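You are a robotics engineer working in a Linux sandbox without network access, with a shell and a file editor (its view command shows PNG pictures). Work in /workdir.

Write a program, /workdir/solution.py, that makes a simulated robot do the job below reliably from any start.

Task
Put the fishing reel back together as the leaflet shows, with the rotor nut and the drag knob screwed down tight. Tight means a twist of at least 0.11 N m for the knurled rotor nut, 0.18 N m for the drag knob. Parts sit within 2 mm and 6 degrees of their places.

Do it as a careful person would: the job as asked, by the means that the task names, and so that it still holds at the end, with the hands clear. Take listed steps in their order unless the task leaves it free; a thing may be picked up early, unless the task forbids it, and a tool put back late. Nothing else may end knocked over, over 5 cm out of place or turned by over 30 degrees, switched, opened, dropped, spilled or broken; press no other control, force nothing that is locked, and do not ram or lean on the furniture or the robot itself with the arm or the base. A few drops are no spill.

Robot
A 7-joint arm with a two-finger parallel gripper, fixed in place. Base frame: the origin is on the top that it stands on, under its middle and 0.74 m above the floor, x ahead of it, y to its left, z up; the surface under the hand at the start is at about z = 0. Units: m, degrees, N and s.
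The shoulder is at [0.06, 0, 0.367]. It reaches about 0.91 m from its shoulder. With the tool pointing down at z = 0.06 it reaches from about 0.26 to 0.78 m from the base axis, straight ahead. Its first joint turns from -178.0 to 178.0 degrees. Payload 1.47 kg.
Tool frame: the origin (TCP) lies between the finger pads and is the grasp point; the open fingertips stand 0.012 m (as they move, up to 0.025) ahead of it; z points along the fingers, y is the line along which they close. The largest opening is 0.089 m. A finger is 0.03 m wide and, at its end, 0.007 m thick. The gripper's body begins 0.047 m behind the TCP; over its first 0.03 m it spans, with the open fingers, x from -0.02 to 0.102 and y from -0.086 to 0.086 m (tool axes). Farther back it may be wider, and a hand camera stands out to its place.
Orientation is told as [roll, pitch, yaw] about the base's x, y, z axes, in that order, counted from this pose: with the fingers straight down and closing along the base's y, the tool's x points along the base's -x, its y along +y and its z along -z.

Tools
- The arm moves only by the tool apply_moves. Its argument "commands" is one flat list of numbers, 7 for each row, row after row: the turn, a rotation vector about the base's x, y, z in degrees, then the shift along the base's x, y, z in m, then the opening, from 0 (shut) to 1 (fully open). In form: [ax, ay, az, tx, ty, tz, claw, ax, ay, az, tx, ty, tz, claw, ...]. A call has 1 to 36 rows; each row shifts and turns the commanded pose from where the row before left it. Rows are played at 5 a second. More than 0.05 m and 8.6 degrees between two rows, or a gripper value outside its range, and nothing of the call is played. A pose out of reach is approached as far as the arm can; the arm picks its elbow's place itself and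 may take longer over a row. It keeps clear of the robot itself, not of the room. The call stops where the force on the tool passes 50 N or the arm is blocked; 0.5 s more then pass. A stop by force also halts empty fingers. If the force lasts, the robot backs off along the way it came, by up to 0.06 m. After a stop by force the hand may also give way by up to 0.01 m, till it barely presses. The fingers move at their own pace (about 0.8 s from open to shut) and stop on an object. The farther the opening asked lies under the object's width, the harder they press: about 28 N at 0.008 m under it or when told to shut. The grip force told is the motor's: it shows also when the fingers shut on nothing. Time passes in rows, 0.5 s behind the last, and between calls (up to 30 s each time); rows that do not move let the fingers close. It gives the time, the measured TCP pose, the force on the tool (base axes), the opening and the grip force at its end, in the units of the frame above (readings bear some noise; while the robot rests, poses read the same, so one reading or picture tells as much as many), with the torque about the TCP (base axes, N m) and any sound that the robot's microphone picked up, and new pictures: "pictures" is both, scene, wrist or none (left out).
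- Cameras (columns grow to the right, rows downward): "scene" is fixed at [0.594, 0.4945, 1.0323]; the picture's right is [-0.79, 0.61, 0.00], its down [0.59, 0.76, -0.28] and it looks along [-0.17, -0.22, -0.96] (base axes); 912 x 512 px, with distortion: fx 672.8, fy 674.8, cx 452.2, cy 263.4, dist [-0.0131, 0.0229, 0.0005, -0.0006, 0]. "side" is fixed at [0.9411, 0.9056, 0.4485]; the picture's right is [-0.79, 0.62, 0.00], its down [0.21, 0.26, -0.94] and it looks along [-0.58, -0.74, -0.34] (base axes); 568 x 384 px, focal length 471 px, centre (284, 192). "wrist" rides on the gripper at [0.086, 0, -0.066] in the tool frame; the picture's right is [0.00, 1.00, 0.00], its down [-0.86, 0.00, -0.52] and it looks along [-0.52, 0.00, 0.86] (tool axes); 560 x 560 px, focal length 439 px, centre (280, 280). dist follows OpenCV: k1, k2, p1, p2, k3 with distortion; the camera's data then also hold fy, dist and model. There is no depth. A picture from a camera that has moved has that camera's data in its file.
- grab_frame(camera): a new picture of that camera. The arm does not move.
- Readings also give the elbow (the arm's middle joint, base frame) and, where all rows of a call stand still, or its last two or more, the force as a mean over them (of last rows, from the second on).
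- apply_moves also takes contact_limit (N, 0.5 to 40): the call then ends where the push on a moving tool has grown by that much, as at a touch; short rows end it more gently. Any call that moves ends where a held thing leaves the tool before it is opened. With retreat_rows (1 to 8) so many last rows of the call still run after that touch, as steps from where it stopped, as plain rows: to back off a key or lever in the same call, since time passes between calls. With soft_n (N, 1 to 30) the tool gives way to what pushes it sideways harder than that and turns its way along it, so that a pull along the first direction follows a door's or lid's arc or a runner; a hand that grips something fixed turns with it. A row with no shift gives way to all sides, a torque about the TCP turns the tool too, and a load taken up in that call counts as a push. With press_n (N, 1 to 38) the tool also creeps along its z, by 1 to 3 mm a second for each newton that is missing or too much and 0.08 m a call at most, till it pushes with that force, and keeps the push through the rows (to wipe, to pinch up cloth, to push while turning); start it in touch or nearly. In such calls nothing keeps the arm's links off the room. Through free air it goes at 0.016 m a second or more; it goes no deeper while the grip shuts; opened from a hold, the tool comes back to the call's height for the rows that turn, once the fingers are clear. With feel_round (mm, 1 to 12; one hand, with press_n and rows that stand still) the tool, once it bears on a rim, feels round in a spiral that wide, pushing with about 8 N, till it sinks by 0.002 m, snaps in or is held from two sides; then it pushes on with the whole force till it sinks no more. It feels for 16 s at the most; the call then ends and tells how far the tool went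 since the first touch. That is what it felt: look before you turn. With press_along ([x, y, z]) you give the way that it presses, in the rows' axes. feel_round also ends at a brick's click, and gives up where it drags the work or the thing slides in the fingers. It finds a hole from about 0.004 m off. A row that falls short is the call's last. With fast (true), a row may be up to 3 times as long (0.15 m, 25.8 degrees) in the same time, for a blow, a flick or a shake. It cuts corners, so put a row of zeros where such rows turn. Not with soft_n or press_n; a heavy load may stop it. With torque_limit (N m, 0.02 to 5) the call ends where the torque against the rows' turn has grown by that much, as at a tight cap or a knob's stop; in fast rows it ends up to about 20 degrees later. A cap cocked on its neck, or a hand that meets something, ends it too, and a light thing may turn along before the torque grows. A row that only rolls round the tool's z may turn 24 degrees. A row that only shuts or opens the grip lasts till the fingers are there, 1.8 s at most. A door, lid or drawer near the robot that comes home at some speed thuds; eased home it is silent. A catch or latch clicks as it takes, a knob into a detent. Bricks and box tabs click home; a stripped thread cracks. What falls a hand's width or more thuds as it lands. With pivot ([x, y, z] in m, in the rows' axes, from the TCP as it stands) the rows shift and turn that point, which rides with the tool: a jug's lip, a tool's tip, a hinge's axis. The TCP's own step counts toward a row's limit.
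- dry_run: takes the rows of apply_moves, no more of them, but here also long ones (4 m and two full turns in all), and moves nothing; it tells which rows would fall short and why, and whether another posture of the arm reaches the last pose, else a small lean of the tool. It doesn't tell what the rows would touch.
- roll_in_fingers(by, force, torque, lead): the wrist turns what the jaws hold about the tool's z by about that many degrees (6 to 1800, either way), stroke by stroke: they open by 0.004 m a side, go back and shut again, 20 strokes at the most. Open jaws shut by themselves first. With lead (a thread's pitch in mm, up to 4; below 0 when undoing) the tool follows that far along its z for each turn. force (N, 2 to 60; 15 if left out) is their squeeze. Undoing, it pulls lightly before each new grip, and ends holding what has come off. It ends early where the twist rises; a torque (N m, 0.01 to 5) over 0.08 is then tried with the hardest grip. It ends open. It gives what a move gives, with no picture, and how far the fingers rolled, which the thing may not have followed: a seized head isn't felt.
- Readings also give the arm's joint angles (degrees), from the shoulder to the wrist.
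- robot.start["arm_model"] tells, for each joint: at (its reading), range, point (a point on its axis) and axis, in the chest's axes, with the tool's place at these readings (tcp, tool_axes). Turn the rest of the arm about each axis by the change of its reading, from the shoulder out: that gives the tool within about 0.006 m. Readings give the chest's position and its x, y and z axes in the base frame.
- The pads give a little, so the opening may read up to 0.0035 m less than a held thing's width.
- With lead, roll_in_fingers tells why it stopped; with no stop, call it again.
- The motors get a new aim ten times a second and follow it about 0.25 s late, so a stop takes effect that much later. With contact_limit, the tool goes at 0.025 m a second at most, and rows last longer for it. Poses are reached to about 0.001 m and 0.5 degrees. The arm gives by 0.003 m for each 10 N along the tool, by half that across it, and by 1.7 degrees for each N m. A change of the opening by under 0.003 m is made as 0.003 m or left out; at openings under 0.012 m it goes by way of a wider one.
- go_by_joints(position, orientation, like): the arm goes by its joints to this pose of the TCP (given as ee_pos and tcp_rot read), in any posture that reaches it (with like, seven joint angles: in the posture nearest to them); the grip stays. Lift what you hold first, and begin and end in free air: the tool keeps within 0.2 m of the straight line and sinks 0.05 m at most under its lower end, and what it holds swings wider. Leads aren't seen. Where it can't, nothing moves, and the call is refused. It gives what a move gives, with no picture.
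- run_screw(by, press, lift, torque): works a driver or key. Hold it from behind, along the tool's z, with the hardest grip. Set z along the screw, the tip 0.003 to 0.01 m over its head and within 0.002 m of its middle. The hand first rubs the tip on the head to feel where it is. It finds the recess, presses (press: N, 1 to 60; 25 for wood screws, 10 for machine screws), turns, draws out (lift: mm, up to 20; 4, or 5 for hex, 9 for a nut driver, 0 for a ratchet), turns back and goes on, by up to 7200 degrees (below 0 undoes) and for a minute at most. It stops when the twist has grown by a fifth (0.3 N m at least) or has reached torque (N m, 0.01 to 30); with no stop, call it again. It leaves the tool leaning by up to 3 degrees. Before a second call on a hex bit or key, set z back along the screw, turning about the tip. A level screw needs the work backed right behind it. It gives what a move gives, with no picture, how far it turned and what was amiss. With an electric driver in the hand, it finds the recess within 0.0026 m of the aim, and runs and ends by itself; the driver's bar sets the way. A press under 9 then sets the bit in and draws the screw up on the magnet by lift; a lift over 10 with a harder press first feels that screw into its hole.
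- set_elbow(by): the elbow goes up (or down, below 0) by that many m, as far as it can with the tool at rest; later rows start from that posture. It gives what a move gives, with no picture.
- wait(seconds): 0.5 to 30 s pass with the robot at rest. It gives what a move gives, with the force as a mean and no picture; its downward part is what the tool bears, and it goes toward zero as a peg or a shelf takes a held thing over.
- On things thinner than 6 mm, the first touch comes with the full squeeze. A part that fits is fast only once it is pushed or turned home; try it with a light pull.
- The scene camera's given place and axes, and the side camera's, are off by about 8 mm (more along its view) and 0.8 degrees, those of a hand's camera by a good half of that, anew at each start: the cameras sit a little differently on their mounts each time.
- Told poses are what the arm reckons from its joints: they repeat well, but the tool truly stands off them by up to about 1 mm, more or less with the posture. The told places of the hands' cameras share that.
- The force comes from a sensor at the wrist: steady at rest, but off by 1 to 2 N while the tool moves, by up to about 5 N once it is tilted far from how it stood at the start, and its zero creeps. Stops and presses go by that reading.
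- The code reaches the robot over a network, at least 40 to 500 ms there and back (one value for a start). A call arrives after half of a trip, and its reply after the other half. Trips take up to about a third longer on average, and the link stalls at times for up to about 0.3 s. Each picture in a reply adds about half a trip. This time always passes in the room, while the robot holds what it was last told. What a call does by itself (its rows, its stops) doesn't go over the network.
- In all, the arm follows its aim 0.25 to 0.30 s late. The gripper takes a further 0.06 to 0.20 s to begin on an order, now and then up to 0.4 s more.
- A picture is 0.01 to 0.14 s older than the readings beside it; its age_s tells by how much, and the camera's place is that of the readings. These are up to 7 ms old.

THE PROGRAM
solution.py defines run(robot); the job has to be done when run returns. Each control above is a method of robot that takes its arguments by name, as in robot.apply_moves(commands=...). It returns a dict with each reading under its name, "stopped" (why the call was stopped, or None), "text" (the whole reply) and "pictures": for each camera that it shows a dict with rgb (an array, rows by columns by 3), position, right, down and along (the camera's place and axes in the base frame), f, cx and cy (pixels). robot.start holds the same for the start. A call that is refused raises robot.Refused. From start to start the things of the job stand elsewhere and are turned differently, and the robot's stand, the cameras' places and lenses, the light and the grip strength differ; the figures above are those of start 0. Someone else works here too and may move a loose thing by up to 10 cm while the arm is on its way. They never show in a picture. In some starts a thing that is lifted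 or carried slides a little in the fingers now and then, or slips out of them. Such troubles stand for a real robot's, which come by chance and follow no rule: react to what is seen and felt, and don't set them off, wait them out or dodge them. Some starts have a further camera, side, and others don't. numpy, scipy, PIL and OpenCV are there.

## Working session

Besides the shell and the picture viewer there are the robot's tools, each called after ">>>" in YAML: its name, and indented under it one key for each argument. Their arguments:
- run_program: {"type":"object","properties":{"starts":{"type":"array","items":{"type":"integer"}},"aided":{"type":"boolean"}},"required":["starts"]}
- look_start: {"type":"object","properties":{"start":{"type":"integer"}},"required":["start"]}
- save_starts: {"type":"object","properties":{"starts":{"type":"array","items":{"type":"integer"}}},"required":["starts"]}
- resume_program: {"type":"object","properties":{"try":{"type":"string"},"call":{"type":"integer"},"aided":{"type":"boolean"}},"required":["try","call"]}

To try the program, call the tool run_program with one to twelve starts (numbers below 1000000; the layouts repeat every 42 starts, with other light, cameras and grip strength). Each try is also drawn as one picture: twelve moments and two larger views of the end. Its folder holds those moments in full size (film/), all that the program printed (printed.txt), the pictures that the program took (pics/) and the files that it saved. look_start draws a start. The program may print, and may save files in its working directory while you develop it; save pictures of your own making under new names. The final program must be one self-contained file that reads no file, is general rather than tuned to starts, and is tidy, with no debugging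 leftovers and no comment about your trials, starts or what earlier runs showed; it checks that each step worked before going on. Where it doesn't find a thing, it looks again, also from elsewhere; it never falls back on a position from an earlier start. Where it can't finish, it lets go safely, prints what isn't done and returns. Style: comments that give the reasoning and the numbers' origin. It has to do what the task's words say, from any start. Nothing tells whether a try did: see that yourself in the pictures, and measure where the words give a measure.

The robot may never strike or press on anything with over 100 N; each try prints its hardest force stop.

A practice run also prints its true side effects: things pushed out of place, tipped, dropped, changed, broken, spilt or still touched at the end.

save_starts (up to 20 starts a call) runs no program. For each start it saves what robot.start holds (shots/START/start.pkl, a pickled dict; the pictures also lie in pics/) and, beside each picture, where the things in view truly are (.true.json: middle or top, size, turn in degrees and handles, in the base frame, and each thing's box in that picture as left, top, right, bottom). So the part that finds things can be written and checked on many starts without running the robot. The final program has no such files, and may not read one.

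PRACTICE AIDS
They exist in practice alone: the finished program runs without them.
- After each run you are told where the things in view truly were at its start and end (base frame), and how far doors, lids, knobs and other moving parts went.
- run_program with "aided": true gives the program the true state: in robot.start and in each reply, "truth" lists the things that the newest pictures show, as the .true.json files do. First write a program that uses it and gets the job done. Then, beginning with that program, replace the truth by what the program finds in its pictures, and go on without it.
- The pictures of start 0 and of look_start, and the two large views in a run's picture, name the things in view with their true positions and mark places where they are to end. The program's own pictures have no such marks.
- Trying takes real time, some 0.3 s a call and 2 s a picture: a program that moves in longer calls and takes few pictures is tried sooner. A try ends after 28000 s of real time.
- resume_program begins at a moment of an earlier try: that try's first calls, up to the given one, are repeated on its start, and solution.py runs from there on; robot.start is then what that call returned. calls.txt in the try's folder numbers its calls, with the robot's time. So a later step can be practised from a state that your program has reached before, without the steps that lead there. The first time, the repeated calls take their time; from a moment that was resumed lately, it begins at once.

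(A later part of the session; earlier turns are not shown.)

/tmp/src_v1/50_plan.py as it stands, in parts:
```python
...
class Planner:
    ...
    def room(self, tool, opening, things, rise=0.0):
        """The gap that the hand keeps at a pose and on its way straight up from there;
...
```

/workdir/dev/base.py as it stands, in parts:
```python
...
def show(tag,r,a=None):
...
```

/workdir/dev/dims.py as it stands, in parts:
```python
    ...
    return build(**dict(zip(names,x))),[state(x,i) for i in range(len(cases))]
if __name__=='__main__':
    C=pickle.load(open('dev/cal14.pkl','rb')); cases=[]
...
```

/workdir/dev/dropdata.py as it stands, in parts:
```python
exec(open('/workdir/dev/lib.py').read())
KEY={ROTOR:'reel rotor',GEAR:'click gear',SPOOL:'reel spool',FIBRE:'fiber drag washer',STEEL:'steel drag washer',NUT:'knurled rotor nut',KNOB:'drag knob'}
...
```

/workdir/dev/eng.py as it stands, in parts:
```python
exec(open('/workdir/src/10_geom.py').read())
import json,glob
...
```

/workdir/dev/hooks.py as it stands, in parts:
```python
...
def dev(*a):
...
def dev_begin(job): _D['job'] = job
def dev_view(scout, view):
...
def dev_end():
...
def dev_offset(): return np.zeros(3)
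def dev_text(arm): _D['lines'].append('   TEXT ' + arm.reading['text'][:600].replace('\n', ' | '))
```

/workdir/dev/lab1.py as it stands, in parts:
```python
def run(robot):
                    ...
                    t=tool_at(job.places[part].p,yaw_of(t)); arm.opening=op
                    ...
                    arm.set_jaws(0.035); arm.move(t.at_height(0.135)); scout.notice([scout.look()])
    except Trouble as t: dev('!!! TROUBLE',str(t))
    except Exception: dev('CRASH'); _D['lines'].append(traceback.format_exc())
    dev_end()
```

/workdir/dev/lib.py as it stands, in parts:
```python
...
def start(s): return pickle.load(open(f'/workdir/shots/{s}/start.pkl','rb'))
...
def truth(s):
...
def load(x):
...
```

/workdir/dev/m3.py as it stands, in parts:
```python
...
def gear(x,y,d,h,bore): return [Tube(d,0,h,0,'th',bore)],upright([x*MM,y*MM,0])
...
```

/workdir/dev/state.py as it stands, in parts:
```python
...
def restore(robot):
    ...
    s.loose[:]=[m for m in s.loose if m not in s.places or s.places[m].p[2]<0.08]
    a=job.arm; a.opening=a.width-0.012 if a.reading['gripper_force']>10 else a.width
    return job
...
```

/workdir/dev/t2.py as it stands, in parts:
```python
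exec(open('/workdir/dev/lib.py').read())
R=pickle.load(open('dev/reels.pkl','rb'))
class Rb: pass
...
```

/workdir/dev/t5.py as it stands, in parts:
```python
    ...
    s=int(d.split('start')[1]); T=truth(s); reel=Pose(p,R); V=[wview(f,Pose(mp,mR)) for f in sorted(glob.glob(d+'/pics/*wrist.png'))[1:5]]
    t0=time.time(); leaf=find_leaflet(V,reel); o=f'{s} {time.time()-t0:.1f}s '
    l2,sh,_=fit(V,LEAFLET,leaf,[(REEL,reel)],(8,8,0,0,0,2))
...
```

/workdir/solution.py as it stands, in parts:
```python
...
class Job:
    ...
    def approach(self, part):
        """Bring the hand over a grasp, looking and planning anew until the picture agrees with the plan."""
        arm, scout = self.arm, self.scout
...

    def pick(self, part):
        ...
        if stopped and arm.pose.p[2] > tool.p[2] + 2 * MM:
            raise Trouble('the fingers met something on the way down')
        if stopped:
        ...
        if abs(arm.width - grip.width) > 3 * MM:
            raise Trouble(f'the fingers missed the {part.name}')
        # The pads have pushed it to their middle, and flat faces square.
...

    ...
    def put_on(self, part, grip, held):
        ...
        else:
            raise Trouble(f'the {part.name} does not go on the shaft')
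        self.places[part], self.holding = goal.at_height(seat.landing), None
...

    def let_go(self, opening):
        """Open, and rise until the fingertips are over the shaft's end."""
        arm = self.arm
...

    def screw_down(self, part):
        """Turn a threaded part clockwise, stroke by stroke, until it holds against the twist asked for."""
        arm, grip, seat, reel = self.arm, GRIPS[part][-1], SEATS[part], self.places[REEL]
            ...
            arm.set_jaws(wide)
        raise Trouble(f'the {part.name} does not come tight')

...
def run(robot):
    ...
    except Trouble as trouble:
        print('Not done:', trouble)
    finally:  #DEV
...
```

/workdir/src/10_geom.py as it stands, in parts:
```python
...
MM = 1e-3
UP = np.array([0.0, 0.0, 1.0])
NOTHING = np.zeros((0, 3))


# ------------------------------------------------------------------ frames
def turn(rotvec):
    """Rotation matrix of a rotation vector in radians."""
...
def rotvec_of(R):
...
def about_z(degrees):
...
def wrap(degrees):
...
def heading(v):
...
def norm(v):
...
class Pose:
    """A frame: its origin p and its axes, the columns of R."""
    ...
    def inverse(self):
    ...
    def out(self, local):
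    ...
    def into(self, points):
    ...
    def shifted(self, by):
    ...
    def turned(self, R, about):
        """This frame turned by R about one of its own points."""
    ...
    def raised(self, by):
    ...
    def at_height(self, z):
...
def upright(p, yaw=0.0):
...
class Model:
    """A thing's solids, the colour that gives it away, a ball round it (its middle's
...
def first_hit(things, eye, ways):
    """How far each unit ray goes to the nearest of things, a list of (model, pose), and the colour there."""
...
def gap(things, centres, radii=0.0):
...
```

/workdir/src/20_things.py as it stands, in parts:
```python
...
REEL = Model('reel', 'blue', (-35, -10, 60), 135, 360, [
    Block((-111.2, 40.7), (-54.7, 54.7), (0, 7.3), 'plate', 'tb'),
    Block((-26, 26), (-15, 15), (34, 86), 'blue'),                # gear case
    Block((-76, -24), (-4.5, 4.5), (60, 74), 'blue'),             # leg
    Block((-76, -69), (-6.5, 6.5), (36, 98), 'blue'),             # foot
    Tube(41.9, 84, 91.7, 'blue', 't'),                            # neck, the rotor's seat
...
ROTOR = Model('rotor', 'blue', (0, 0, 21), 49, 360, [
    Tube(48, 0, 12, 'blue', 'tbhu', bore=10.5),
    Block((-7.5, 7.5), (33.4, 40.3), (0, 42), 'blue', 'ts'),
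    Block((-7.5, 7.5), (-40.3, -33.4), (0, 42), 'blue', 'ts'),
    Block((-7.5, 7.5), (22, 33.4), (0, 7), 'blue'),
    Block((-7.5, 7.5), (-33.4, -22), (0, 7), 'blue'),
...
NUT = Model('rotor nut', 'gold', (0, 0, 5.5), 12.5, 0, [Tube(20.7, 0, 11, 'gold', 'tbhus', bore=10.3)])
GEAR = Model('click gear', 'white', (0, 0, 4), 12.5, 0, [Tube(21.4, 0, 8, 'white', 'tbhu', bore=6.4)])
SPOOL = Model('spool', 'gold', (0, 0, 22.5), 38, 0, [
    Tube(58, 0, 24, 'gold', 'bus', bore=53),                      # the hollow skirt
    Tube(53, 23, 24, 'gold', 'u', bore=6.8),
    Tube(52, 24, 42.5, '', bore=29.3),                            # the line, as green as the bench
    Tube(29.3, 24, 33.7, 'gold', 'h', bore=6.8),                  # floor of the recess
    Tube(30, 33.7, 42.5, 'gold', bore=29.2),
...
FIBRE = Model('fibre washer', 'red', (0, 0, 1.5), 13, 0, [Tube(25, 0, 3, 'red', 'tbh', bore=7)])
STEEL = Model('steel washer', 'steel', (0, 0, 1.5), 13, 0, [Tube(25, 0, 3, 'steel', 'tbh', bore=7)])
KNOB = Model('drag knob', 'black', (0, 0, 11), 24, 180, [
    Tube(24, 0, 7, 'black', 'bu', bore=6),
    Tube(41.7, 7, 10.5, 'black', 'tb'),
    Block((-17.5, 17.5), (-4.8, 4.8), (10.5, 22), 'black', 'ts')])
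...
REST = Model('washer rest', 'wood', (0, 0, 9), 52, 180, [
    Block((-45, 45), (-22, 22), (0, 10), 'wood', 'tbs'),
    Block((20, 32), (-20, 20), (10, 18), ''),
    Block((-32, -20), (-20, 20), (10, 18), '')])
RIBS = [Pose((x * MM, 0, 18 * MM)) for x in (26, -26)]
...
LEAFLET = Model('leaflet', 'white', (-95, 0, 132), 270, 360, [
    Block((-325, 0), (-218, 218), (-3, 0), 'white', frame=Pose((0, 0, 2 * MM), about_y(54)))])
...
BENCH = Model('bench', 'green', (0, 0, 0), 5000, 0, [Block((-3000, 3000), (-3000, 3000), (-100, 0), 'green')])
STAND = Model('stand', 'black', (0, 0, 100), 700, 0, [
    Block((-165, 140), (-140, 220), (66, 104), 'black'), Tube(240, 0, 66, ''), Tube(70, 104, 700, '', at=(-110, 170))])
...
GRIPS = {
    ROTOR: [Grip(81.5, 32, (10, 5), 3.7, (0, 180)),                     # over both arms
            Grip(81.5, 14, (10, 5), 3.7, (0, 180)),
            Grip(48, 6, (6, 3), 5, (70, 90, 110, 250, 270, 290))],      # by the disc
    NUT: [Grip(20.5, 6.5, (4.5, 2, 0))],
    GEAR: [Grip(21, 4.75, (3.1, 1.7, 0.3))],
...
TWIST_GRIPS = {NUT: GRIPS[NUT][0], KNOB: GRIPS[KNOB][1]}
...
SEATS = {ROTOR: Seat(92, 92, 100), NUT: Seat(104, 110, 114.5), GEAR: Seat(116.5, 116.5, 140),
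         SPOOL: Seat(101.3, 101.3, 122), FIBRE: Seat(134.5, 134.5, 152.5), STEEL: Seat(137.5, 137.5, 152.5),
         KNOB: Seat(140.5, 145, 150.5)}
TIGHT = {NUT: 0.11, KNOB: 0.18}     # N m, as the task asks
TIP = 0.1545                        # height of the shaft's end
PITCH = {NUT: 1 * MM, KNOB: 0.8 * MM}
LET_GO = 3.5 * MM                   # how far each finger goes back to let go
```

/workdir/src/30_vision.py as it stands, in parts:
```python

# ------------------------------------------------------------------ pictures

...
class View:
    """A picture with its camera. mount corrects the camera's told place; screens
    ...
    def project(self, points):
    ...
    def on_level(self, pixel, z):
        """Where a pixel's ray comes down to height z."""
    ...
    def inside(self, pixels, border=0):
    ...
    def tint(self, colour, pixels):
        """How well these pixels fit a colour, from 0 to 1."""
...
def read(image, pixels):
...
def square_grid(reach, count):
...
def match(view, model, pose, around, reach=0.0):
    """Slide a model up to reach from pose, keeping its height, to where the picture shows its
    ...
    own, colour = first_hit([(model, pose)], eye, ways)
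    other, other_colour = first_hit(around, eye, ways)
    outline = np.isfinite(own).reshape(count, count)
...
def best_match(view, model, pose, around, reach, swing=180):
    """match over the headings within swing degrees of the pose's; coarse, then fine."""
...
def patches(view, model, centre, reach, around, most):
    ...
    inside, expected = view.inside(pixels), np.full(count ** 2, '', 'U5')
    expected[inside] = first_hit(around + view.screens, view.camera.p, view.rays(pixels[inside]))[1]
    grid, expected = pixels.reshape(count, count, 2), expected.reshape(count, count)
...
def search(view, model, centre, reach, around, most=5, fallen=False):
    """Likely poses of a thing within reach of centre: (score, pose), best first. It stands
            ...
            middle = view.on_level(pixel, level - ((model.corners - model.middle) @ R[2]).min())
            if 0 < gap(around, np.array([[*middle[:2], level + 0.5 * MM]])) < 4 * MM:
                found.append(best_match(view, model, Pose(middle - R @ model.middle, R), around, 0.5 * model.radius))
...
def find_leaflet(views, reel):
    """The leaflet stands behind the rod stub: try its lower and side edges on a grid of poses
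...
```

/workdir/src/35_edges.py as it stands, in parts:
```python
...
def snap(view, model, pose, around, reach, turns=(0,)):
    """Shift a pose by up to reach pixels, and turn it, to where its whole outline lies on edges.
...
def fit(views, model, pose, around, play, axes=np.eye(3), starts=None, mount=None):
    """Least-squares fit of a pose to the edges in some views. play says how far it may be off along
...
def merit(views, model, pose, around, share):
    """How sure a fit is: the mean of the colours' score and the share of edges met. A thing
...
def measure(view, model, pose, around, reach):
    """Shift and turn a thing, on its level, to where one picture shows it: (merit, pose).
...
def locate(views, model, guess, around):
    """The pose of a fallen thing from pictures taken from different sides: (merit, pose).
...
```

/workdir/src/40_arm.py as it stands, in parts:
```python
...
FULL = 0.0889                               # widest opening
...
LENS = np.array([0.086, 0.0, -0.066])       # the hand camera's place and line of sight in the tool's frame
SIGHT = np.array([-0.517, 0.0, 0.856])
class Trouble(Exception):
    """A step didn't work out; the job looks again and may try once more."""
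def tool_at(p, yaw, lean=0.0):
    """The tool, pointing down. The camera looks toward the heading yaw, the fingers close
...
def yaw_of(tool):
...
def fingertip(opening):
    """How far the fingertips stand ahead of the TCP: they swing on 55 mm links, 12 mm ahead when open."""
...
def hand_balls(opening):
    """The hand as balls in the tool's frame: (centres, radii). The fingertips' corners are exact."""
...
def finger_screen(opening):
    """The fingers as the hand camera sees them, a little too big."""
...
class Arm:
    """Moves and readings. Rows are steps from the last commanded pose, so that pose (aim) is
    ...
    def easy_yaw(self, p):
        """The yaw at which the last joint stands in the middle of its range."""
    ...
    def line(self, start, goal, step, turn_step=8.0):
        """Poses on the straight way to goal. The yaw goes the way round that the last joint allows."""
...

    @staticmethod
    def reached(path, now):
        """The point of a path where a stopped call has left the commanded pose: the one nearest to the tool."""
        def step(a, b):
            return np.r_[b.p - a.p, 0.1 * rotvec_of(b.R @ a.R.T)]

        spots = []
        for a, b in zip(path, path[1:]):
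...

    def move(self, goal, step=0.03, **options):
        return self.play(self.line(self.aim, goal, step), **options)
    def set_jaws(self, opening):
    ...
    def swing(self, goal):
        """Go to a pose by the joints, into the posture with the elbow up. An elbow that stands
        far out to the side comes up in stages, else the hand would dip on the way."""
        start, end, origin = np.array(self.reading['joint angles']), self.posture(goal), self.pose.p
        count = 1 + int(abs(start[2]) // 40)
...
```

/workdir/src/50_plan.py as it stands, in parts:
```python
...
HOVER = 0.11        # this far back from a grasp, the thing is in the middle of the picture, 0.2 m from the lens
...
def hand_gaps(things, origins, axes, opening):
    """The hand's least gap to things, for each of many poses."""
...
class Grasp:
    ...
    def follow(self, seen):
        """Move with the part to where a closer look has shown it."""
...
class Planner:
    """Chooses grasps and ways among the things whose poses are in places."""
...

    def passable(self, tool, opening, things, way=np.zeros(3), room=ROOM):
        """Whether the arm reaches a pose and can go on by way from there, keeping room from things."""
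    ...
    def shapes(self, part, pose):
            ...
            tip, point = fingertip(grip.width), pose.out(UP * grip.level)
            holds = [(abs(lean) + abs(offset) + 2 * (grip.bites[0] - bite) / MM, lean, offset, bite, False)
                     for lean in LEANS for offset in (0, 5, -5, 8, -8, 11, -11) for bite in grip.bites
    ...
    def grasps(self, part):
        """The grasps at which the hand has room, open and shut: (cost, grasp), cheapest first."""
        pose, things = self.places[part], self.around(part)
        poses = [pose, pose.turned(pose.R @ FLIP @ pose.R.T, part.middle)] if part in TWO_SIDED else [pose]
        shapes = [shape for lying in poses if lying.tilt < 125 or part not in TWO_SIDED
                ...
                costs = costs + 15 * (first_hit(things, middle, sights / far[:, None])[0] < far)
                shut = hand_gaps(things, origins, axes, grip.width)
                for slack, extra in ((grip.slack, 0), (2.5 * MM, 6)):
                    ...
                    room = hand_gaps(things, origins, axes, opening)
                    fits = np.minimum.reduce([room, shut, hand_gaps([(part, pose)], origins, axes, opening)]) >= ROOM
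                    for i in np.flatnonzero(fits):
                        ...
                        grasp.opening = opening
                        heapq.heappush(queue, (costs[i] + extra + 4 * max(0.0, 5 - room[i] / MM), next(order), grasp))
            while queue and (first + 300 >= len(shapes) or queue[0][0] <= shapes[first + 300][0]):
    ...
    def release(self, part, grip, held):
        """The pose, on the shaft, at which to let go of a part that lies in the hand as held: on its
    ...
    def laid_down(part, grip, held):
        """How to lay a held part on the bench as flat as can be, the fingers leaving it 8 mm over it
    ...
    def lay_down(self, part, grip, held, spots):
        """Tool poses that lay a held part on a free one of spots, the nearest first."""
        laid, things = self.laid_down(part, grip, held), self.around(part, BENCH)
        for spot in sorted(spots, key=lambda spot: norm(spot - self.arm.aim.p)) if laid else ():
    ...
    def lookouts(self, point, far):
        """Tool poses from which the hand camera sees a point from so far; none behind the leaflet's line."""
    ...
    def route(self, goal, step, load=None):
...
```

```bash
cd /workdir && python3 - <<'E'
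p='/workdir/src/30_vision.py'; s=open(p).read()
s=s.replace("other, other_colour = first_hit(around, eye, ways)","other, other_colour = first_hit(around + ON_BENCH, eye, ways)")
s=s.replace("first_hit(around + view.screens, view.camera.p","first_hit(around + view.screens + ON_BENCH, view.camera.p")
s=s.replace("if 0 < gap(around, np.array","if 0 < gap(around + ON_BENCH, np.array")
open(p,'w').write(s)
p='/workdir/src/20_things.py'; s=open(p).read()
s=s.replace("STAND = Model(","ON_BENCH = [(BENCH, Pose())]\nSTAND = Model(")
open(p,'w').write(s)
p='/workdir/src/50_plan.py'; s=open(p).read()
s=s.replace("self.around(part, BENCH)","self.AROUND(part)").replace("self.around(","self.obstacles(").replace("self.AROUND(","self.around(")
s=s.replace('''    def passable(''','''    def obstacles(self, *but):
        return self.around(*but) + ON_BENCH

    def passable(''')
open(p,'w').write(s)
E
grep -n "ON_BENCH" src/*.py | cut -c1-150
cat > src/55_scout.py <<'E'


# ------------------------------------------------------------------ keeping track of the things

SURE = 0.65         # least merit of a thing seen in one picture
LIKELY = 0.55       # and of one seen from two sides


class Scout:
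    """Looks at the bench and keeps places, the poses of the things on it, up to date."""

    def __init__(self, arm):
        self.arm, self.mount = arm, Pose()
        self.places = {STAND: Pose()}
        self.plan = Planner(arm, self.places)
        self.standing = [REST, SPOOL, ROTOR, KNOB, GEAR, NUT, FIBRE, STEEL]     # those taken to be loose and upright
        self.spots = []                                                         # bare places on the bench

    def look(self):
        arm = self.arm
        arm.play([arm.aim], pictures='wrist')
        view = View(arm.reading['pictures']['wrist'], self.mount, [(finger_screen(arm.width), arm.pose)])
        dev_view(self, view)  #DEV
        return view

    def go(self, goals, load=None):
        """Move through free air to the first of some poses to which there is a way. Gives that pose, or None."""
        for goal in itertools.islice(goals, 4):
            path = self.plan.route(goal, 0.02 if load else 0.035, load)
            if path is not None:
                self.arm.must(self.arm.play(path))
                return goal
        return None

    def survey(self):
        """Find the reel, true the hand camera up on it, and note what else those pictures show."""
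        arm = self.arm
        scene = View(arm.robot.start['pictures']['scene'])
        ahead = heading(scene.on_level(scene.c, 0) - arm.foot)
        for side in (0, -35, 35, -70, 70):
            # Leaning by 30 degrees, the camera looks straight down on 0.6 m of the bench.
            arm.swing(tool_at(arm.foot + about_z(ahead + side) @ (0.45, 0, 0.4), ahead + side + 180, 30))
            wide = self.look()
            score, reel = (search(wide, REEL, wide.on_level(wide.c, 0), 0.35, [], most=8) or [(0.0, None)])[0]
            dev('reel', score, reel)  #DEV
            if score > 0.7:
                break
        else:
            raise Trouble('the reel is not to be seen')
        views = self.calibrate(reel)
        wide.camera = wide.told @ self.mount
        self.places[LEAFLET] = find_leaflet([wide] + views[:3], self.places[REEL])
        self.notice(views[:3] + [wide])
        for far, side in itertools.product((0.36, 0.42, 0.48, 0.54, 0.6), range(-90, 91, 6)):
            spot = arm.foot + about_z(side) @ (far, 0, 0)
            pixels = wide.project(spot + np.c_[square_grid(0.06, 7), np.zeros(49)])
            if wide.inside(pixels).all() and wide.tint('green', pixels[None]).mean() > 0.7 and self.in_front(spot):
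                self.spots.append(spot)
        dev('spots', len(self.spots))  #DEV

    def calibrate(self, reel):
        """The camera's told place is some 5 mm and half a degree off. Six pictures of the reel, from
        all round and from two distances, give that error and the shaft's place to about 0.2 mm."""
        arm, views, starts = self.arm, [], []
        for near, twist in ((0, 0), (0, -120), (0, 120), (1, 100), (1, 0), (1, -100)):
            tool = tool_at(reel.p + UP * (TIP + 0.025), arm.easy_yaw(reel.p) + twist)
            if not near:
                tool = tool.shifted(reel.out((-0.02, 0, 0.07)) - tool.out(LENS + 0.28 * SIGHT))
            arm.move(tool, 0.04)
            views.append(self.look())
            pose = best_match(views[-1], REEL, reel, [], 0.015, swing=8)[1]
            pose = snap(views[-1], REEL, pose, [], 7, np.arange(-4, 4.1))[1]
            starts.append(fit(views[-1:], REEL, pose, [], (5, 5, 4, 0.5, 0.5, 3))[0])
            reel = upright(np.mean([start.p for start in starts], 0) * (1, 1, 0), starts[0].yaw)
        reel, share, self.mount = fit(views, REEL, reel, [], (10, 10, 0.5, 0, 0, 5), starts=starts, mount=self.mount)
        dev('calibrated', reel, share, self.mount)  #DEV
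        if share < 0.6:
            raise Trouble('the reel does not look as expected')
        self.places[REEL] = reel
        return views

    def in_front(self, point):
        """Whether a point is neither under the leaflet nor behind it."""
        local = self.places[LEAFLET].into(point)
        return local[0] > 0 or abs(local[1]) > 0.21

    def shows(self, view, model, pose):
        """Whether a thing at this pose would be well in the picture."""
        middle = pose.out(model.middle)
        points = middle + 0.6 * model.radius * CROSS
        far = np.linalg.norm(points - view.camera.p, axis=1)
        hidden = first_hit(self.plan.around(model, FIBRE, STEEL) + view.screens, view.camera.p,
                           (points - view.camera.p) / far[:, None])[0] < far - model.radius
        return view.inside(view.project(points), 8).all() and hidden.sum() <= 1

    def guesses(self, view, model, fallen=False):
        """Where a picture may show a missing thing, best first. A washer that
        hasn't fallen is sought on the rest alone, since a grey one is much like the gear."""
        centre, around = view.on_level(view.c, 0), self.plan.around(model)
        if fallen or model not in (FIBRE, STEEL):
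            found = search(view, model, centre, min(0.7, 0.9 * norm(centre - view.camera.p)), around, 6, fallen)
        else:
            found = [match(view, model, self.places[REST] @ rib, around, 0.005) for rib in RIBS if REST in self.places]
        poses = []
        for score, pose in sorted(found, key=lambda m: -m[0]):
            middle = pose.out(model.middle)
            if (score > 0.3 and gap(around, middle + 0.4 * model.radius * CROSS) > 0 and self.in_front(middle)
                    and all(norm(middle - other.out(model.middle)) > 0.015 for other in poses)):
                poses.append(pose)
        return poses[:3]

    def notice(self, views):
        """Measure the standing things that these pictures should show, forget those that have gone, and
        look for all that are missing."""
        for model in self.standing:
            pose, around = self.places.get(model), self.plan.around(model)
            found = [measure(view, model, pose, around, 0.012) for view in views
                     if pose is not None and self.shows(view, model, pose)]
            if pose is not None and not found:
                continue
            if max([sure for sure, _ in found], default=0) < SURE:
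                self.places.pop(model, None)
                found = [measure(view, model, guess, around, 0.005) for view in views for guess in self.guesses(view, model)]
            sure, pose = max(found, key=lambda m: m[0], default=(0.0, None))
            if sure >= SURE:
                self.places[model] = pose
            dev('notice', model.name, sure, pose)  #DEV

    def doubt(self, part):
        """From now on a part may lie any way up, and one picture no longer settles where."""
        if part in self.standing:
            self.standing.remove(part)

    def examine(self, part, point):
        """Look at a point from two sides, and note how the part lies if it is there."""
        views, around = [], self.plan.around(part)
        for _ in range(2):
            # Lines of sight 30 degrees apart fix the height about as well as the place.
            tools = (tool for tool in self.plan.lookouts(point, 0.21)
                     if all(tool.R @ SIGHT @ view.camera.R[:, 2] < 0.87 for view in views))
            if self.go(tools):
                views.append(self.look())
                found = search(views[-1], part, point, 0.05, around, 2, fallen=True)
                if len(views) == 1 and (not found or found[0][0] < 0.3):
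                    return
                if len(views) == 1:
                    point, guesses = found[0][1].out(part.middle), []
                guesses += [pose for _, pose in found[:4]]
        if views:
            sure, pose = max((locate(views, part, guess, around) for guess in guesses), key=lambda m: m[0])
            dev('examined', part.name, len(views), sure, pose, pose.out(part.middle) * 1000)  #DEV
            if sure >= (LIKELY if len(views) > 1 else SURE):
                self.places[part] = pose
                self.doubt(part)

    def leads(self, part, near):
        """Where to look for a missing part, and from how far: near where it was last, where
        the scene camera suggests it, round the reel, and last all along the bench."""
        arm, reel = self.arm, self.places[REEL]
        yield from ((point, 0.32) for point in near)
        for turn_no in range(2):
            scene = View(arm.robot.grab_frame(camera='scene')['pictures']['scene'])
            if part in (FIBRE, STEEL) and REST not in self.places:
                yield from ((pose.p, 0.25) for pose in self.guesses(scene, REST))
            yield from ((pose.p, 0.25) for pose in self.guesses(scene, part, part not in self.standing or turn_no))
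            if turn_no == 0:
                yield from ((reel.out(point), 0.32) for point in ((0, 0.1, 0), (0, -0.1, 0), (0.15, 0, 0)))
        along = [reel.out((x, y, 0)) for y in (0.3, -0.3, 0.55, -0.55) for x in (-0.1, 0.15)]
        yield from ((point, 0.36) for point in along if 0.22 < norm(point - arm.foot) < 0.9)

    def hunt(self, part, near=()):
        """Find a missing part, however it lies."""
        examined = []
        for point, far in self.leads(part, near):
            dev('hunt', part.name, point * 1000, far)  #DEV
            if not self.go(self.plan.lookouts(point, far)):
                continue
            view = self.look()
            self.notice([view])
            for guess in () if part in self.places else self.guesses(view, part, fallen=True):
                middle = guess.out(part.middle)
                if part not in self.places and all(norm(middle - other) > 0.03 for other in examined):
                    examined.append(middle)
                    self.examine(part, middle)
            if part in self.places:
                return
        raise Trouble(f'the {part.name} is not to be seen')

    def on_shaft(self, part, expected, yaw):
        """Where on the shaft a new picture shows a part: (merit, pose). In doubt, the expected height wins."""
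        view, reel, around, found = self.look(), self.places[REEL], self.plan.around(part), []
        turns = np.arange(-90, 90, 4) if part is KNOB else np.arange(-16, 17, 2) if part.period else (0,)
        for z in np.arange(expected, TIP + 3 * MM, 4 * MM):
            pose = upright(reel.p + UP * z, yaw)
            pose = upright(pose.p, snap(view, part, pose, around, 2, turns)[1].yaw)
            pose, share, _ = fit([view], part, pose, around, (0.3, 0.3, 1.5, 0, 0, 4 * bool(part.period)))
            found.append((merit([view], part, pose, around, share) - 0.05 * (z > expected), pose))
        dev('on shaft', part.name, np.round([m for m, _ in found[:5]], 2), *max(found, key=lambda m: m[0]))  #DEV
        return max(found, key=lambda m: m[0])
E
cat > src/60_job.py <<'E'


# ------------------------------------------------------------------ the job

SQUEEZE = 0.012     # asked under a part's width; from 0.008 on the fingers press with their full force
CLEAR = 0.053       # a part carried this high passes over the tallest loose thing, the spool


class Job:
    def __init__(self, robot):
        self.arm = Arm(robot)
        self.scout = Scout(self.arm)
        self.places, self.plan = self.scout.places, self.scout.plan
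        self.grasp = None       # the grasp that the hand is in, or on its way into
        self.held = None        # the pose, in the tool's frame, of the part in the hand
        self.last_seen = []     # where to begin the hunt for a part that has gone missing
        self.todo = list(SEATS)

    def holds(self):
        return self.held is not None and self.arm.width > self.grasp.grip.width - 5 * MM

    def check_hold(self):
        if not self.holds():
            raise Trouble(f'the {self.grasp.part.name} has slipped out')

    def approach(self, part, failed):
        """Bring the hand over a grasp, looking and planning anew until the picture agrees with the plan."""
        arm, scout = self.arm, self.scout
        for _ in range(6):
            if part not in self.places:
                arm.opening = FULL
                scout.hunt(part, self.last_seen)
            planned, grasp = self.places[part], self.plan.grasp(part, failed)
            dev('plan', part.name, planned, *([grasp.tool, GRIPS[part].index(grasp.grip), grasp.way, grasp.direct, grasp.feel] if grasp else [None]))  #DEV
            if grasp is None:
                # The part, or a neighbour that seems to be in the way, may have been moved since it was seen.
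                if part not in scout.standing or not scout.go(self.plan.lookouts(planned.p, 0.25)):
                    break
                scout.notice([scout.look()])
                continue
            arm.opening = grasp.opening
            if not scout.go([grasp.tool.shifted(HOVER * grasp.way)]):
                failed.append(grasp.tool)
                continue
            scout.notice([scout.look()])
            self.last_seen = [planned.p]
            if part in self.places and norm(self.places[part].p - planned.p) < 0.02:
                if part in scout.standing:
                    grasp.follow(self.places[part])
                if self.plan.passable(grasp.tool, grasp.opening, self.plan.obstacles(), HOVER * grasp.way, 0.8 * MM):
                    return grasp
        raise Trouble(f'there is no way to take hold of the {part.name}')

    def pick(self, grasp):
        """Go into a grasp, shut the fingers and lift the part clear."""
        arm, part, grip, tool = self.arm, grasp.part, grasp.grip, grasp.tool
        self.grasp = grasp
        arm.must(arm.move(tool.shifted((HOVER - 0.01) * grasp.way)))
        stopped = arm.move(tool.shifted(-4 * MM * grasp.feel * grasp.way), 0.005, contact_limit=3)
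        dev('down', part.name, stopped, arm.pose, tool, arm.reading['force'])  #DEV
        if stopped and norm(arm.pose.p - tool.p) > 2 * MM and not (grasp.feel and arm.pose.p[2] < tool.p[2]):
            raise Trouble('the fingers met something on the way down')
        if stopped:
            arm.move(arm.aim.raised(0.2 * MM))
        arm.set_jaws(grip.width - SQUEEZE)
        dev('gripped', arm.width, arm.reading['gripper_force'], arm.reading['force'])  #DEV
        if abs(arm.width - grip.width) > 3 * MM:
            raise Trouble(f'the fingers missed the {part.name}')
        # The pads have pushed it to their middle and turned it square.
        between = arm.pose.into(grasp.pose.out(UP * grip.level)) * (1, 0, 1)
        self.held = Pose(between - grasp.held.R[:, 2] * grip.level, grasp.held.R)
        del self.places[part]
        body = grasp.pose.out(np.vstack([part.corners, np.zeros(3)]))
        for far in np.arange(0.015, HOVER + MM, 0.005):
            if (body + far * grasp.way)[:, 2].min() > CLEAR and gap(self.plan.around(), body + far * grasp.way) > 0.012:
                break
        arm.must(arm.move(arm.aim.shifted(far * grasp.way), 0.01))
        self.check_hold()

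    def set_down(self):
        """Lay the part in the hand on a bare spot of the bench, as flat as the hand can."""
        arm, part, grip = self.arm, self.grasp.part, self.grasp.grip
        tools = self.plan.lay_down(part, grip, self.held, self.scout.spots)
        if not self.scout.go((tool.raised(CLEAR) for tool in tools), (part, self.held)):
            raise Trouble(f'there is no room to put the {part.name} down')
        arm.move(arm.aim.raised(-CLEAR - MM), 0.005, contact_limit=3)
        dev('set down', part.name, arm.pose @ self.held, arm.pose, arm.reading['stopped'])  #DEV
        self.last_seen, self.held = [(arm.pose @ self.held).p], None
        self.scout.doubt(part)
        arm.set_jaws(grip.width + 2 * LET_GO)
        arm.set_jaws(grip.width + 0.025)
        arm.must(arm.move(arm.aim.raised(HOVER), 0.015))

    def see_in_hand(self):
        """Measure how the part lies between the pads. One picture tells little along its line of sight,
        so that is settled by what is likely: the part lies as it was taken, or has slid down and tipped a little."""
        view, tool, part, around = self.scout.look(), self.arm.pose, self.grasp.part, self.plan.around()
        self.check_hold()
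        pose, tries = tool @ self.held, []
        for down, tip in itertools.product(np.arange(0, 13, 1.5), (0, -3, 3, -7, 7, -12, 12)):
            guess = pose.turned(turn(tool.R[:, 1] * np.radians(tip)), part.middle).raised(-down * MM)
            score, snapped = snap(view, part, guess, around, 4)
            tries.append((score - 0.04 * bool(down or tip) - 0.004 * abs(tip), bool(down or tip), guess, snapped))
        score, slid, guess, snapped = max(tries, key=lambda t: t[0])
        play = (0.3, 0.15, 1.5, 0, 1, 0) if slid else (0.25, 0.15, 0.15, 0, 0, 0)
        pose, share, _ = fit([view], part, guess, around, np.add(play, (0, 0, 0, 0, 0, bool(part.period))),
                             about_z(yaw_of(tool)), [snapped])
        seen = tool.inverse() @ pose
        dev('in hand', part.name, score, slid, share, '->', np.round((seen.p - self.held.p) * 1000, 1), np.round(np.degrees(rotvec_of(seen.R @ self.held.R.T)), 1))  #DEV
        if share > 0.4:
            self.held = seen

    def put_on(self):
        """Carry the part to the shaft, slide it down as far as the fingers can go with it, and let go.
        Gives its heading there."""
        arm, part, grip = self.arm, self.grasp.part, self.grasp.grip
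        seat, goal = SEATS[part], self.plan.release(part, grip, self.held)
        if goal is None or not self.scout.go([goal.at_height(TIP + 0.018) @ self.held.inverse()], (part, self.held)):
            raise Trouble(f'the {part.name} cannot be brought to the shaft as it is held')
        for _ in range(4):
            arm.must(arm.move(goal.at_height(TIP + 0.012) @ self.held.inverse(), 0.01))
            self.see_in_hand()
            goal = self.plan.release(part, grip, self.held)
            if goal is None:
                break
            goal = goal.shifted(dev_offset())  #DEV
            arm.must(arm.move(goal.at_height(TIP + 0.004) @ self.held.inverse()))
            stopped = arm.move(goal.raised(-0.7 * MM) @ self.held.inverse(), 0.003, contact_limit=5)
            dev('slid', part.name, stopped, arm.pose @ self.held, goal, arm.reading['force'], arm.width)  #DEV
            self.check_hold()
            if stopped and (arm.pose @ self.held).p[2] > seat.engaged + 0.5 * MM:
                # It stands on the shaft's end or on a shoulder: feel for the hole.
                arm.play([arm.aim] * 2, press_n=8, feel_round=3, press_along=[0, 0, -1])
                dev('felt', arm.pose @ self.held, arm.reading['force'], arm.width)  #DEV
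                self.check_hold()
            if (arm.pose @ self.held).p[2] < seat.engaged + 0.5 * MM:
                self.held = None
                self.let_go(grip.width + 2 * LET_GO)
                return goal.yaw
        raise Trouble(f'the {part.name} does not go on the shaft')

    def let_go(self, opening):
        """Open, and rise until the fingertips are over the shaft's end."""
        arm = self.arm
        arm.set_jaws(opening)
        centres = arm.aim.out(hand_balls(opening)[0])
        arm.must(arm.move(arm.aim.raised(max(0.0, TIP + 0.022 - centres[:, 2].min())), 0.012))
        self.grasp = None

    def is_seated(self, part, yaw):
        """Look whether a part has come to lie on its landing. If it is on the shaft at all, its place is noted."""
        landing, reel = SEATS[part].landing, self.places[REEL]
        sure, pose = self.scout.on_shaft(part, landing, yaw)
        self.scout.doubt(part)
        if sure < 0.5:
            return False
        if abs(pose.p[2] - landing) > 2 * MM or (part is ROTOR and abs(wrap(pose.yaw - reel.yaw)) > 4):
            self.places[part] = upright(reel.p + UP * max(landing, pose.p[2]), pose.yaw)
            return False
        self.places[part] = upright(reel.p + UP * landing, pose.yaw)
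        return True

    def screw_down(self, part):
        """Turn a threaded part clockwise, stroke by stroke, until it holds against the twist asked for."""
        arm, grip, seat, reel = self.arm, TWIST_GRIPS[part], SEATS[part], self.places[REEL]
        wide = 0.028 if part is NUT else 0.047          # clear of the knob's bar however it stands
        over, lead = fingertip(grip.width) + grip.level - grip.bites[0], PITCH[part] / 360
        easy, z = arm.easy_yaw(reel.p), self.places[part].p[2]
        twist = wrap(self.places[part].yaw - easy)
        aim = 1.5 * TIGHT[part]

        def at(twist, z):
            return tool_at(reel.p + UP * (z + over), easy + twist)

        def turn_by(degrees, step, **options):
            nonlocal twist, z
            count = int(np.ceil(degrees / step))
            stopped = arm.play([at(twist - by, z - lead * by) for by in np.linspace(0, degrees, count + 1)[1:]], **options)
            now = arm.twist(arm.aim)
            z, twist = z - lead * (twist - now), now
            dev('  turned', stopped, twist, z, arm.width, arm.reading['force'], arm.reading['torque'], arm.pose)  #DEV
            return stopped

        for stroke in range(20):
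            twist = 160 if part is NUT else 160 - (160 - twist) % 180
            arm.opening = wide
            if stroke == 0:
                above = at(twist, z).at_height(arm.aim.p[2])
                arm.play(arm.line(arm.aim, above, 0.01, 20) + [above], fast=True)
                arm.move(at(twist, z), 0.005, contact_limit=4)
            else:
                arm.play(arm.line(arm.aim, at(twist, z), 0.01, 24), fast=True)
            zero = arm.reading['torque'][2]
            arm.set_jaws(grip.width - SQUEEZE)
            dev('stroke', stroke, twist, z, arm.width, zero, arm.reading['force'], arm.reading['torque'], np.round(arm.reading['joint angles']))  #DEV
            if abs(arm.width - grip.width) > 3 * MM:
                twist -= 60
                arm.set_jaws(wide)
                continue
            free = min(twist + 160, (z - seat.home) / lead - 180)
            stopped = free > 20 and turn_by(free, 20, torque_limit=0.12, fast=True)
            if not stopped and twist > -155:
                stopped = turn_by(twist + 160, 7, torque_limit=0.12)
            while (stopped or arm.reading['torque'][2] > 0.08) and twist > -165:
                twisting = arm.reading['torque'][2]
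                if twisting > aim:
                    twisting = np.mean([arm.play([arm.aim]) or arm.reading['torque'][2] for _ in range(3)])
                    dev('held', part.name, twisting, z, twist)  #DEV
                    if twisting > aim:
                        self.places[part] = upright(reel.p + UP * z, easy + twist)
                        return self.let_go(wide)
                turn_by(3 if part is NUT else float(np.clip((aim - twisting) / 0.005, 5, 25)), 4)
            arm.set_jaws(wide)
        raise Trouble(f'the {part.name} does not come tight')

    def recover(self, part):
        """Get the hand free and empty after a trouble. The part's place is no longer known."""
        arm, grasp = self.arm, self.grasp
        if self.holds():
            if arm.aim.p[2] < TIP + 0.06 and norm((arm.aim.p - self.places[REEL].p)[:2]) < 0.05:
                arm.move(arm.aim.raised(TIP + 0.018 - (arm.aim @ self.held).p[2]), 0.01)
            if self.holds():
                return self.set_down()
        if self.held is not None:
            self.last_seen, self.held = [(arm.pose @ self.held).p * (1, 1, 0)], None
            arm.opening = arm.width
        elif grasp is not None:
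            arm.set_jaws(max(grasp.opening, arm.width + 0.006))
        way = UP if grasp is None or norm(arm.aim.p - grasp.tool.p) > HOVER else grasp.way
        arm.move(arm.aim.shifted(way * max(0.03, (0.12 - arm.aim.p[2]) / way[2])), 0.015)
        self.grasp = None
        if grasp is not None:
            self.places.pop(part, None)
            self.scout.doubt(part)

    def fit_part(self, part):
        """Get a part on to its landing on the shaft, whatever happens to it on the way."""
        arm, failed, self.last_seen = self.arm, [], []
        for attempt in range(8):
            try:
                grasp = self.approach(part, failed)
                self.pick(grasp)
                if not grasp.direct:
                    self.set_down()
                elif self.is_seated(part, self.put_on()):
                    return
            except Trouble as trouble:
                dev('!!! TROUBLE', str(trouble), arm.pose, arm.width)  #DEV
                dev_text(arm)  #DEV
                if self.grasp is None or attempt == 7:
                    raise
                if self.held is None:
                    failed.append(self.grasp.tool)
                self.recover(part)
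        raise Trouble(f'the {part.name} does not come to lie on its seat')

    def do(self):
        arm = self.arm
        self.scout.survey()
        for part in SEATS:
            dev('=====', part.name)  #DEV
            self.fit_part(part)
            if part in TIGHT:
                self.screw_down(part)
                sure, pose = self.scout.on_shaft(part, SEATS[part].home, self.places[part].yaw)
                if sure < 0.5 or abs(pose.p[2] - SEATS[part].home) > 2 * MM:
                    raise Trouble(f'the {part.name} has stuck before it is down')
            self.todo.remove(part)
            if abs(arm.reading['joint angles'][2]) > 25:
                arm.move(arm.aim.raised(0.06))
                arm.swing(arm.aim)
        arm.move(arm.aim.raised(0.08))


def run(robot):
    job = Job(robot)
    dev_begin(job)  #DEV
    try:
        job.do()
    except Trouble as trouble:
        print('Not done:', trouble)
    finally:  #DEV
        dev_end()  #DEV
E
python3 - <<'E'
p='/workdir/src/40_arm.py'; s=open(p).read()
s=s.replace('''    def move(self, goal''','''    @staticmethod
    def must(stopped):
        """For moves that nothing should stop."""
        if stopped:
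            raise Trouble(stopped)

    def move(self, goal''')
open(p,'w').write(s)
p='/workdir/src/10_geom.py'; s=open(p).read()
s=s.replace("NOTHING = np.zeros((0, 3))\n","NOTHING = np.zeros((0, 3))\nCROSS = np.array([(0, 0, 0), (1, 0, 0), (-1, 0, 0), (0, 1, 0), (0, -1, 0)])     # a point and four round it\n")
open(p,'w').write(s)
E
cat > dev/t6.py <<'E'
exec(open('/workdir/dev/lib.py').read())
R=pickle.load(open('dev/reels.pkl','rb')); R[27]=(np.array([.36885,-.12712,0]),47.5)
class Rb: pass
def lean_of(t): return round(np.degrees(np.arcsin(-(about_z(-yaw_of(t))@t.R[:,2])[0])))
def layout(s):
    rb=Rb(); rb.start=start(s); a=Arm(rb); T=truth(s); reel=upright(*R[s])
    if s!=27:
        v=View(rb.start['pictures']['scene']); d=[]
        for m in (ROTOR,SPOOL,GEAR,NUT,KNOB):
            f=[p for sc,p in search(v,m,T[m].p,0.05,[],most=1) if sc>0.65]
            if f: d.append((T[m].p-f[0].p,1/(norm(T[m].p-reel.p)+0.02)**2))
        reel=reel.shifted(np.average([x for x,w in d],0,[w for x,w in d])*(1,1,0))
    P={STAND:Pose(),REEL:reel,**T}; return a,P,Planner(a,P)
def descr(pl,g):
    m=g.part; rel=pl.release(m,g.grip,g.held); room=hand_gaps(pl.obstacles(m),g.tool.p,g.tool.R,g.opening); pt=g.held.out(UP*g.grip.level)
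    return f"G{GRIPS[m].index(g.grip)} l{lean_of(g.tool)} o{pt[0]*1000:.0f} b{(fingertip(g.grip.width)-pt[2])*1000:.1f} g{room*1000:.1f}"+(f' z+{(rel.p[2]-SEATS[m].landing)*1000:.0f}' if rel else ' REGRASP->%.0f'%pl.laid_down(m,g.grip,g.held)[1].tilt)+(' UP' if g.way is UP else '')+(' feel' if g.feel else '')
if __name__=='__main__' and 't6' in sys.argv[0]:
  for s in (map(int,sys.argv[1:]) if len(sys.argv)>1 else range(42)):
    a,P,pl=layout(s); o=f'{s}:'; t0=time.time()
    for m in SEATS:
        g=pl.grasp(m); r=norm((P[m].p-a.foot)[:2])
        if g is None: o+=f' {m.name[:7]}!!(r={r:.2f})'
        elif lean_of(g.tool) or abs(g.held.p[0])>.001 or g.grip is not GRIPS[m][0] or not g.direct: o+=f' {m.name[-5:]}(r={r:.2f} {descr(pl,g)})'
        P[m]=P[REEL].raised(SEATS[m].home)
    print(o,f'{time.time()-t0:.1f}s',flush=True)
E
(python3 dev/t6.py $(seq 0 2 41) > /tmp/a.txt 2>&1 & python3 dev/t6.py $(seq 1 2 41) > /tmp/b.txt 2>&1; wait); cat /tmp/a.txt /tmp/b.txt | sort -n | cut -c1-260
```

```text
src/20_things.py:64:ON_BENCH = [(BENCH, Pose())]
src/30_vision.py:90:    other, other_colour = first_hit(around + ON_BENCH, eye, ways)
src/30_vision.py:129:    expected[inside] = first_hit(around + view.screens + ON_BENCH, view.camera.p, view.rays(pixels[inside]))[1]
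src/30_vision.py:151:            if 0 < gap(around + ON_BENCH, np.array([[*middle[:2], level + 0.5 * MM]])) < 4 * MM:
src/50_plan.py:43:        return self.around(*but) + ON_BENCH
0: r nut(r=0.52 G0 l0 o-8 b2.0 g4.7 z+0)  gear(r=0.72 G0 l0 o8 b0.3 g4.8 z+0) 2.1s
1:  gear(r=0.78 G0 l24 o-11 b0.3 g3.0 z+0)  knob(r=0.21 G0 l-8 o-0 b2.3 g5.6 z+0) 5.0s
2: rotor(r=0.58 G0 l0 o-11 b10.0 g7.0 z+0) asher(r=0.76 G0 l24 o-8 b2.0 g5.1 z+17) asher(r=0.81 G0 l40 o-11 b2.0 g5.5 z+13)  knob(r=0.19 G0 l-8 o-0 b2.3 g5.6 z+0) 5.2s
3: r nut(r=0.18 G0 l-8 o0 b-0.0 g4.7 z+0) asher(r=0.72 G0 l8 o0 b3.2 g4.7 z+14) 3.8s
4: r nut(r=0.36 G0 l0 o5 b2.0 g4.8 z+0) asher(r=0.75 G0 l24 o-8 b2.0 g5.1 z+14) 2.2s
5: 2.0s
6: r nut(r=0.47 G0 l0 o-5 b2.0 g4.8 z+0) asher(r=0.74 G0 l16 o-0 b2.0 g3.8 z+18) asher(r=0.79 G0 l48 o-11 b2.0 g5.2 z+14) 2.8s
7: 1.8s
8: spool(r=0.20 G0 l-8 o-0 b13.0 g19.2 z+12) asher(r=0.74 G0 l8 o0 b3.2 g4.7 z+17) asher(r=0.78 G0 l24 o-8 b2.0 g5.1 z+14) 3.6s
9: asher(r=0.72 G0 l0 o8 b4.5 g5.6 z+13) 2.0s
10: 2.0s
11: asher(r=0.21 G0 l-8 o0 b3.2 g4.7 z+17) asher(r=0.16 G0 l-16 o11 b2.0 g4.9 z+12) 28.0s
12:  knob(r=0.22 G0 l0 o-11 b4.5 g5.6 z+-0) 4.4s
13: spool(r=0.78 G0 l16 o5 b13.0 g16.0 z+16) 1.9s
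14: spool(r=0.75 G0 l8 o5 b13.0 g18.5 z+14) 2.0s
15: asher(r=0.76 G0 l24 o-8 b2.0 g5.1 z+14) 2.1s
16: spool(r=0.20 G0 l-8 o-0 b13.0 g19.2 z+12) asher(r=0.75 G0 l24 o-8 b2.0 g5.1 z+17) steel w!!(r=0.81) 3.6s
17: asher(r=0.75 G0 l16 o-0 b2.0 g3.8 z+15)  knob(r=0.22 G0 l0 o-8 b4.5 g5.6 z+0) 3.1s
18: asher(r=0.75 G0 l16 o-11 b2.0 g5.2 z+12) 2.0s
19:  knob(r=0.75 G0 l8 o-0 b2.3 g5.6 z+-0) 1.9s
20:  knob(r=0.75 G0 l8 o8 b2.3 g4.5 z+0) 2.0s
21: spool(r=0.77 G0 l16 o-0 b13.0 g17.4 z+14) 2.1s
22: r nut(r=0.18 G0 l-8 o-0 b-0.0 g4.7 z+-0) asher(r=0.75 G0 l16 o-0 b2.0 g3.8 z+15) 2.8s
23:  knob(r=0.74 G0 l8 o-0 b2.3 g5.6 z+0) 1.8s
24: rotor(r=0.75 G0 l16 o0 b10.0 g20.9 z+0) spool(r=0.21 G0 l-8 o-0 b13.0 g19.2 z+12)  knob(r=0.19 G0 l-8 o-0 b2.3 g5.6 z+0) 6.0s
25: 2.0s
26: r nut(r=0.24 G0 l-8 o0 b-0.0 g4.7 z+0) asher(r=0.74 G0 l8 o8 b3.2 g4.6 z+18) asher(r=0.79 G0 l32 o-8 b2.0 g4.3 z+15) 3.6s
27: 1.8s
28: asher(r=0.74 G0 l8 o-0 b3.2 g4.7 z+17) asher(r=0.78 G0 l24 o-8 b2.0 g5.1 z+14) 2.1s
29: spool(r=0.22 G0 l0 o-8 b13.0 g5.6 z+11) asher(r=0.73 G0 l8 o0 b3.2 g4.7 z+14) 4.5s
30:  knob(r=0.75 G0 l8 o0 b2.3 g5.6 z+0) 1.9s
31: spool(r=0.72 G0 l0 o8 b13.0 g21.2 z+11) 2.1s
32: 1.9s
33:  knob(r=0.77 G0 l16 o-5 b2.3 g4.9 z+0) 1.8s
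34: r nut(r=0.23 G0 l0 o-11 b2.0 g4.8 z+0) asher(r=0.72 G0 l8 o0 b3.2 g4.7 z+14) 2.2s
35:  gear(r=0.19 G0 l-8 o-0 b0.3 g2.7 z+0) 2.7s
36: rotor(r=0.72 G0 l0 o8 b10.0 g24.9 z+0) asher(r=0.76 G0 l24 o-8 b2.0 g5.1 z+14) 2.3s
37:  knob(r=0.80 G0 l32 o-11 b2.3 g5.5 z+0) 1.8s
38: spool(r=0.21 G0 l-8 o-0 b13.0 g19.2 z+12) asher(r=0.77 G0 l24 o-8 b2.0 g5.1 z+17) asher(r=0.82 G0 l40 o-8 b2.0 g3.6 z+15) 3.7s
39: 1.6s
40: r nut(r=0.22 G0 l-8 o-0 b-0.0 g4.7 z+0) asher(r=0.72 G0 l0 o5 b4.5 g5.6 z+16) asher(r=0.77 G0 l24 o-8 b2.0 g5.1 z+14) 6.2s
41: spool(r=0.80 G0 l24 o-0 b13.0 g15.9 z+15) asher(r=0.22 G0 l0 o-8 b4.5 g5.6 z+13) 3.7s
```

```bash
cd /workdir && python3 - <<'E'
p='/workdir/src/50_plan.py'; s=open(p).read()
s=s.replace("pose, things = self.places[part], self.obstacles(part)\n        poses","pose, things = self.places[part], self.around(part)\n        poses")
s=s.replace("shut = hand_gaps(things, origins, axes, grip.width)","shut = hand_gaps(things + ON_BENCH, origins, axes, grip.width)")
s=s.replace("hand_gaps([(part, pose)], origins","hand_gaps([(part, pose)] + ON_BENCH, origins")
s=s.replace("4 * max(0.0, 5 - room[i] / MM)","4 * max(0.0, 4 - room[i] / MM)").replace("2 * (grip.bites[0] - bite) / MM","3 * (grip.bites[0] - bite) / MM")
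open(p,'w').write(s)
E
cat > /tmp/a.py <<'E'
exec(open('/workdir/dev/t6.py').read())
for s in (16,6,2,38,26,11):
    a,P,pl=layout(s)
    for m in list(SEATS)[:5]: P[m]=P[REEL].raised(SEATS[m].home)
    m=STEEL; p=P[m]; print(s,'r',norm((p.p-a.foot)[:2]),'rest yaw vs radial',wrap(P[REST].yaw-heading(p.p-a.foot)))
    a.in_reach=lambda *x:True
    best={}
    for c,g in pl.grasps(m):
        t=g.tool; w=t.p-0.247*t.R[:,2]-a.foot-UP*.367; al=w@t.R[:,2]; d=np.hypot(al,np.sqrt(w@w-al**2)-.076)
        k=(round(wrap(yaw_of(t)-P[REST].yaw)),lean_of(t))
        if k not in best or d<best[k][0]: best[k]=(d,g)
    for k,(d,g) in sorted(best.items(),key=lambda x:x[1][0])[:4]: print('   ',k,round(d,4),descr(pl,g) if pl.laid_down(m,g.grip,g.held) else '')
E
python3 /tmp/a.py
```

```text
16 r 0.8057505817559177 rest yaw vs radial 169.69997034570724
    (60, 48) 0.6488 G0 l48 o-8 b2.0 g3.0 REGRASP->0 UP
    (60, 40) 0.6554 G0 l40 o-8 b2.0 g3.6 z+15 UP
    (60, 32) 0.6655 G0 l32 o-8 b2.0 g4.3 z+15 UP
    (-120, -32) 0.6655 G0 l-32 o8 b2.0 g4.3 z+15 UP
6 r 0.7884950348607148 rest yaw vs radial 171.86124965930952
    (60, 48) 0.6375 G0 l48 o-8 b2.0 g3.0 REGRASP->0 UP
    (60, 40) 0.6432 G0 l40 o-8 b2.0 g3.6 z+15 UP
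    (60, 32) 0.6524 G0 l32 o-8 b2.0 g4.3 z+15 UP
    (-120, -32) 0.6524 G0 l-32 o8 b2.0 g4.3 z+15 UP
2 r 0.8084852626980903 rest yaw vs radial 159.30763155912155
    (60, 48) 0.6303 G0 l48 o-8 b2.0 g3.0 REGRASP->0 UP
    (60, 40) 0.6395 G0 l40 o-8 b2.0 g3.6 z+15 UP
    (60, 32) 0.6527 G0 l32 o-8 b2.0 g4.3 z+15 UP
    (-120, -32) 0.6527 G0 l-32 o8 b2.0 g4.3 z+15 UP
38 r 0.8184473410061273 rest yaw vs radial 153.69263807141658
    (60, 48) 0.6309 G0 l48 o-8 b2.0 g3.0 REGRASP->0 UP
    (60, 40) 0.641 G0 l40 o-8 b2.0 g3.6 z+15 UP
    (75, 56) 0.6553 G0 l56 o-8 b2.0 g2.5 REGRASP->0 UP
    (-120, -32) 0.6555 G0 l-32 o8 b2.0 g4.3 z+15 UP
26 r 0.7855563760800366 rest yaw vs radial 156.63724412154806
    (60, 48) 0.6041 G0 l48 o-8 b2.0 g3.0 REGRASP->0 UP
    (60, 40) 0.6134 G0 l40 o-8 b2.0 g3.6 z+15 UP
    (-120, -32) 0.627 G0 l-32 o8 b2.0 g4.3 z+15 UP
    (60, 32) 0.627 G0 l32 o-8 b2.0 g4.3 z+15 UP
11 r 0.16097704805344143 rest yaw vs radial 3.0774130647616573
    (-180, 8) 0.1045 G0 l8 o-11 b-0.8 g2.3 z+9 UP feel
    (165, 8) 0.1046 G0 l8 o-11 b-0.8 g2.3 z+9 UP feel
    (-165, 8) 0.1047 G0 l8 o-11 b-0.8 g2.3 z+9 UP feel
    (150, 8) 0.105 G0 l8 o-11 b-0.8 g2.3 z+9 UP feel
```

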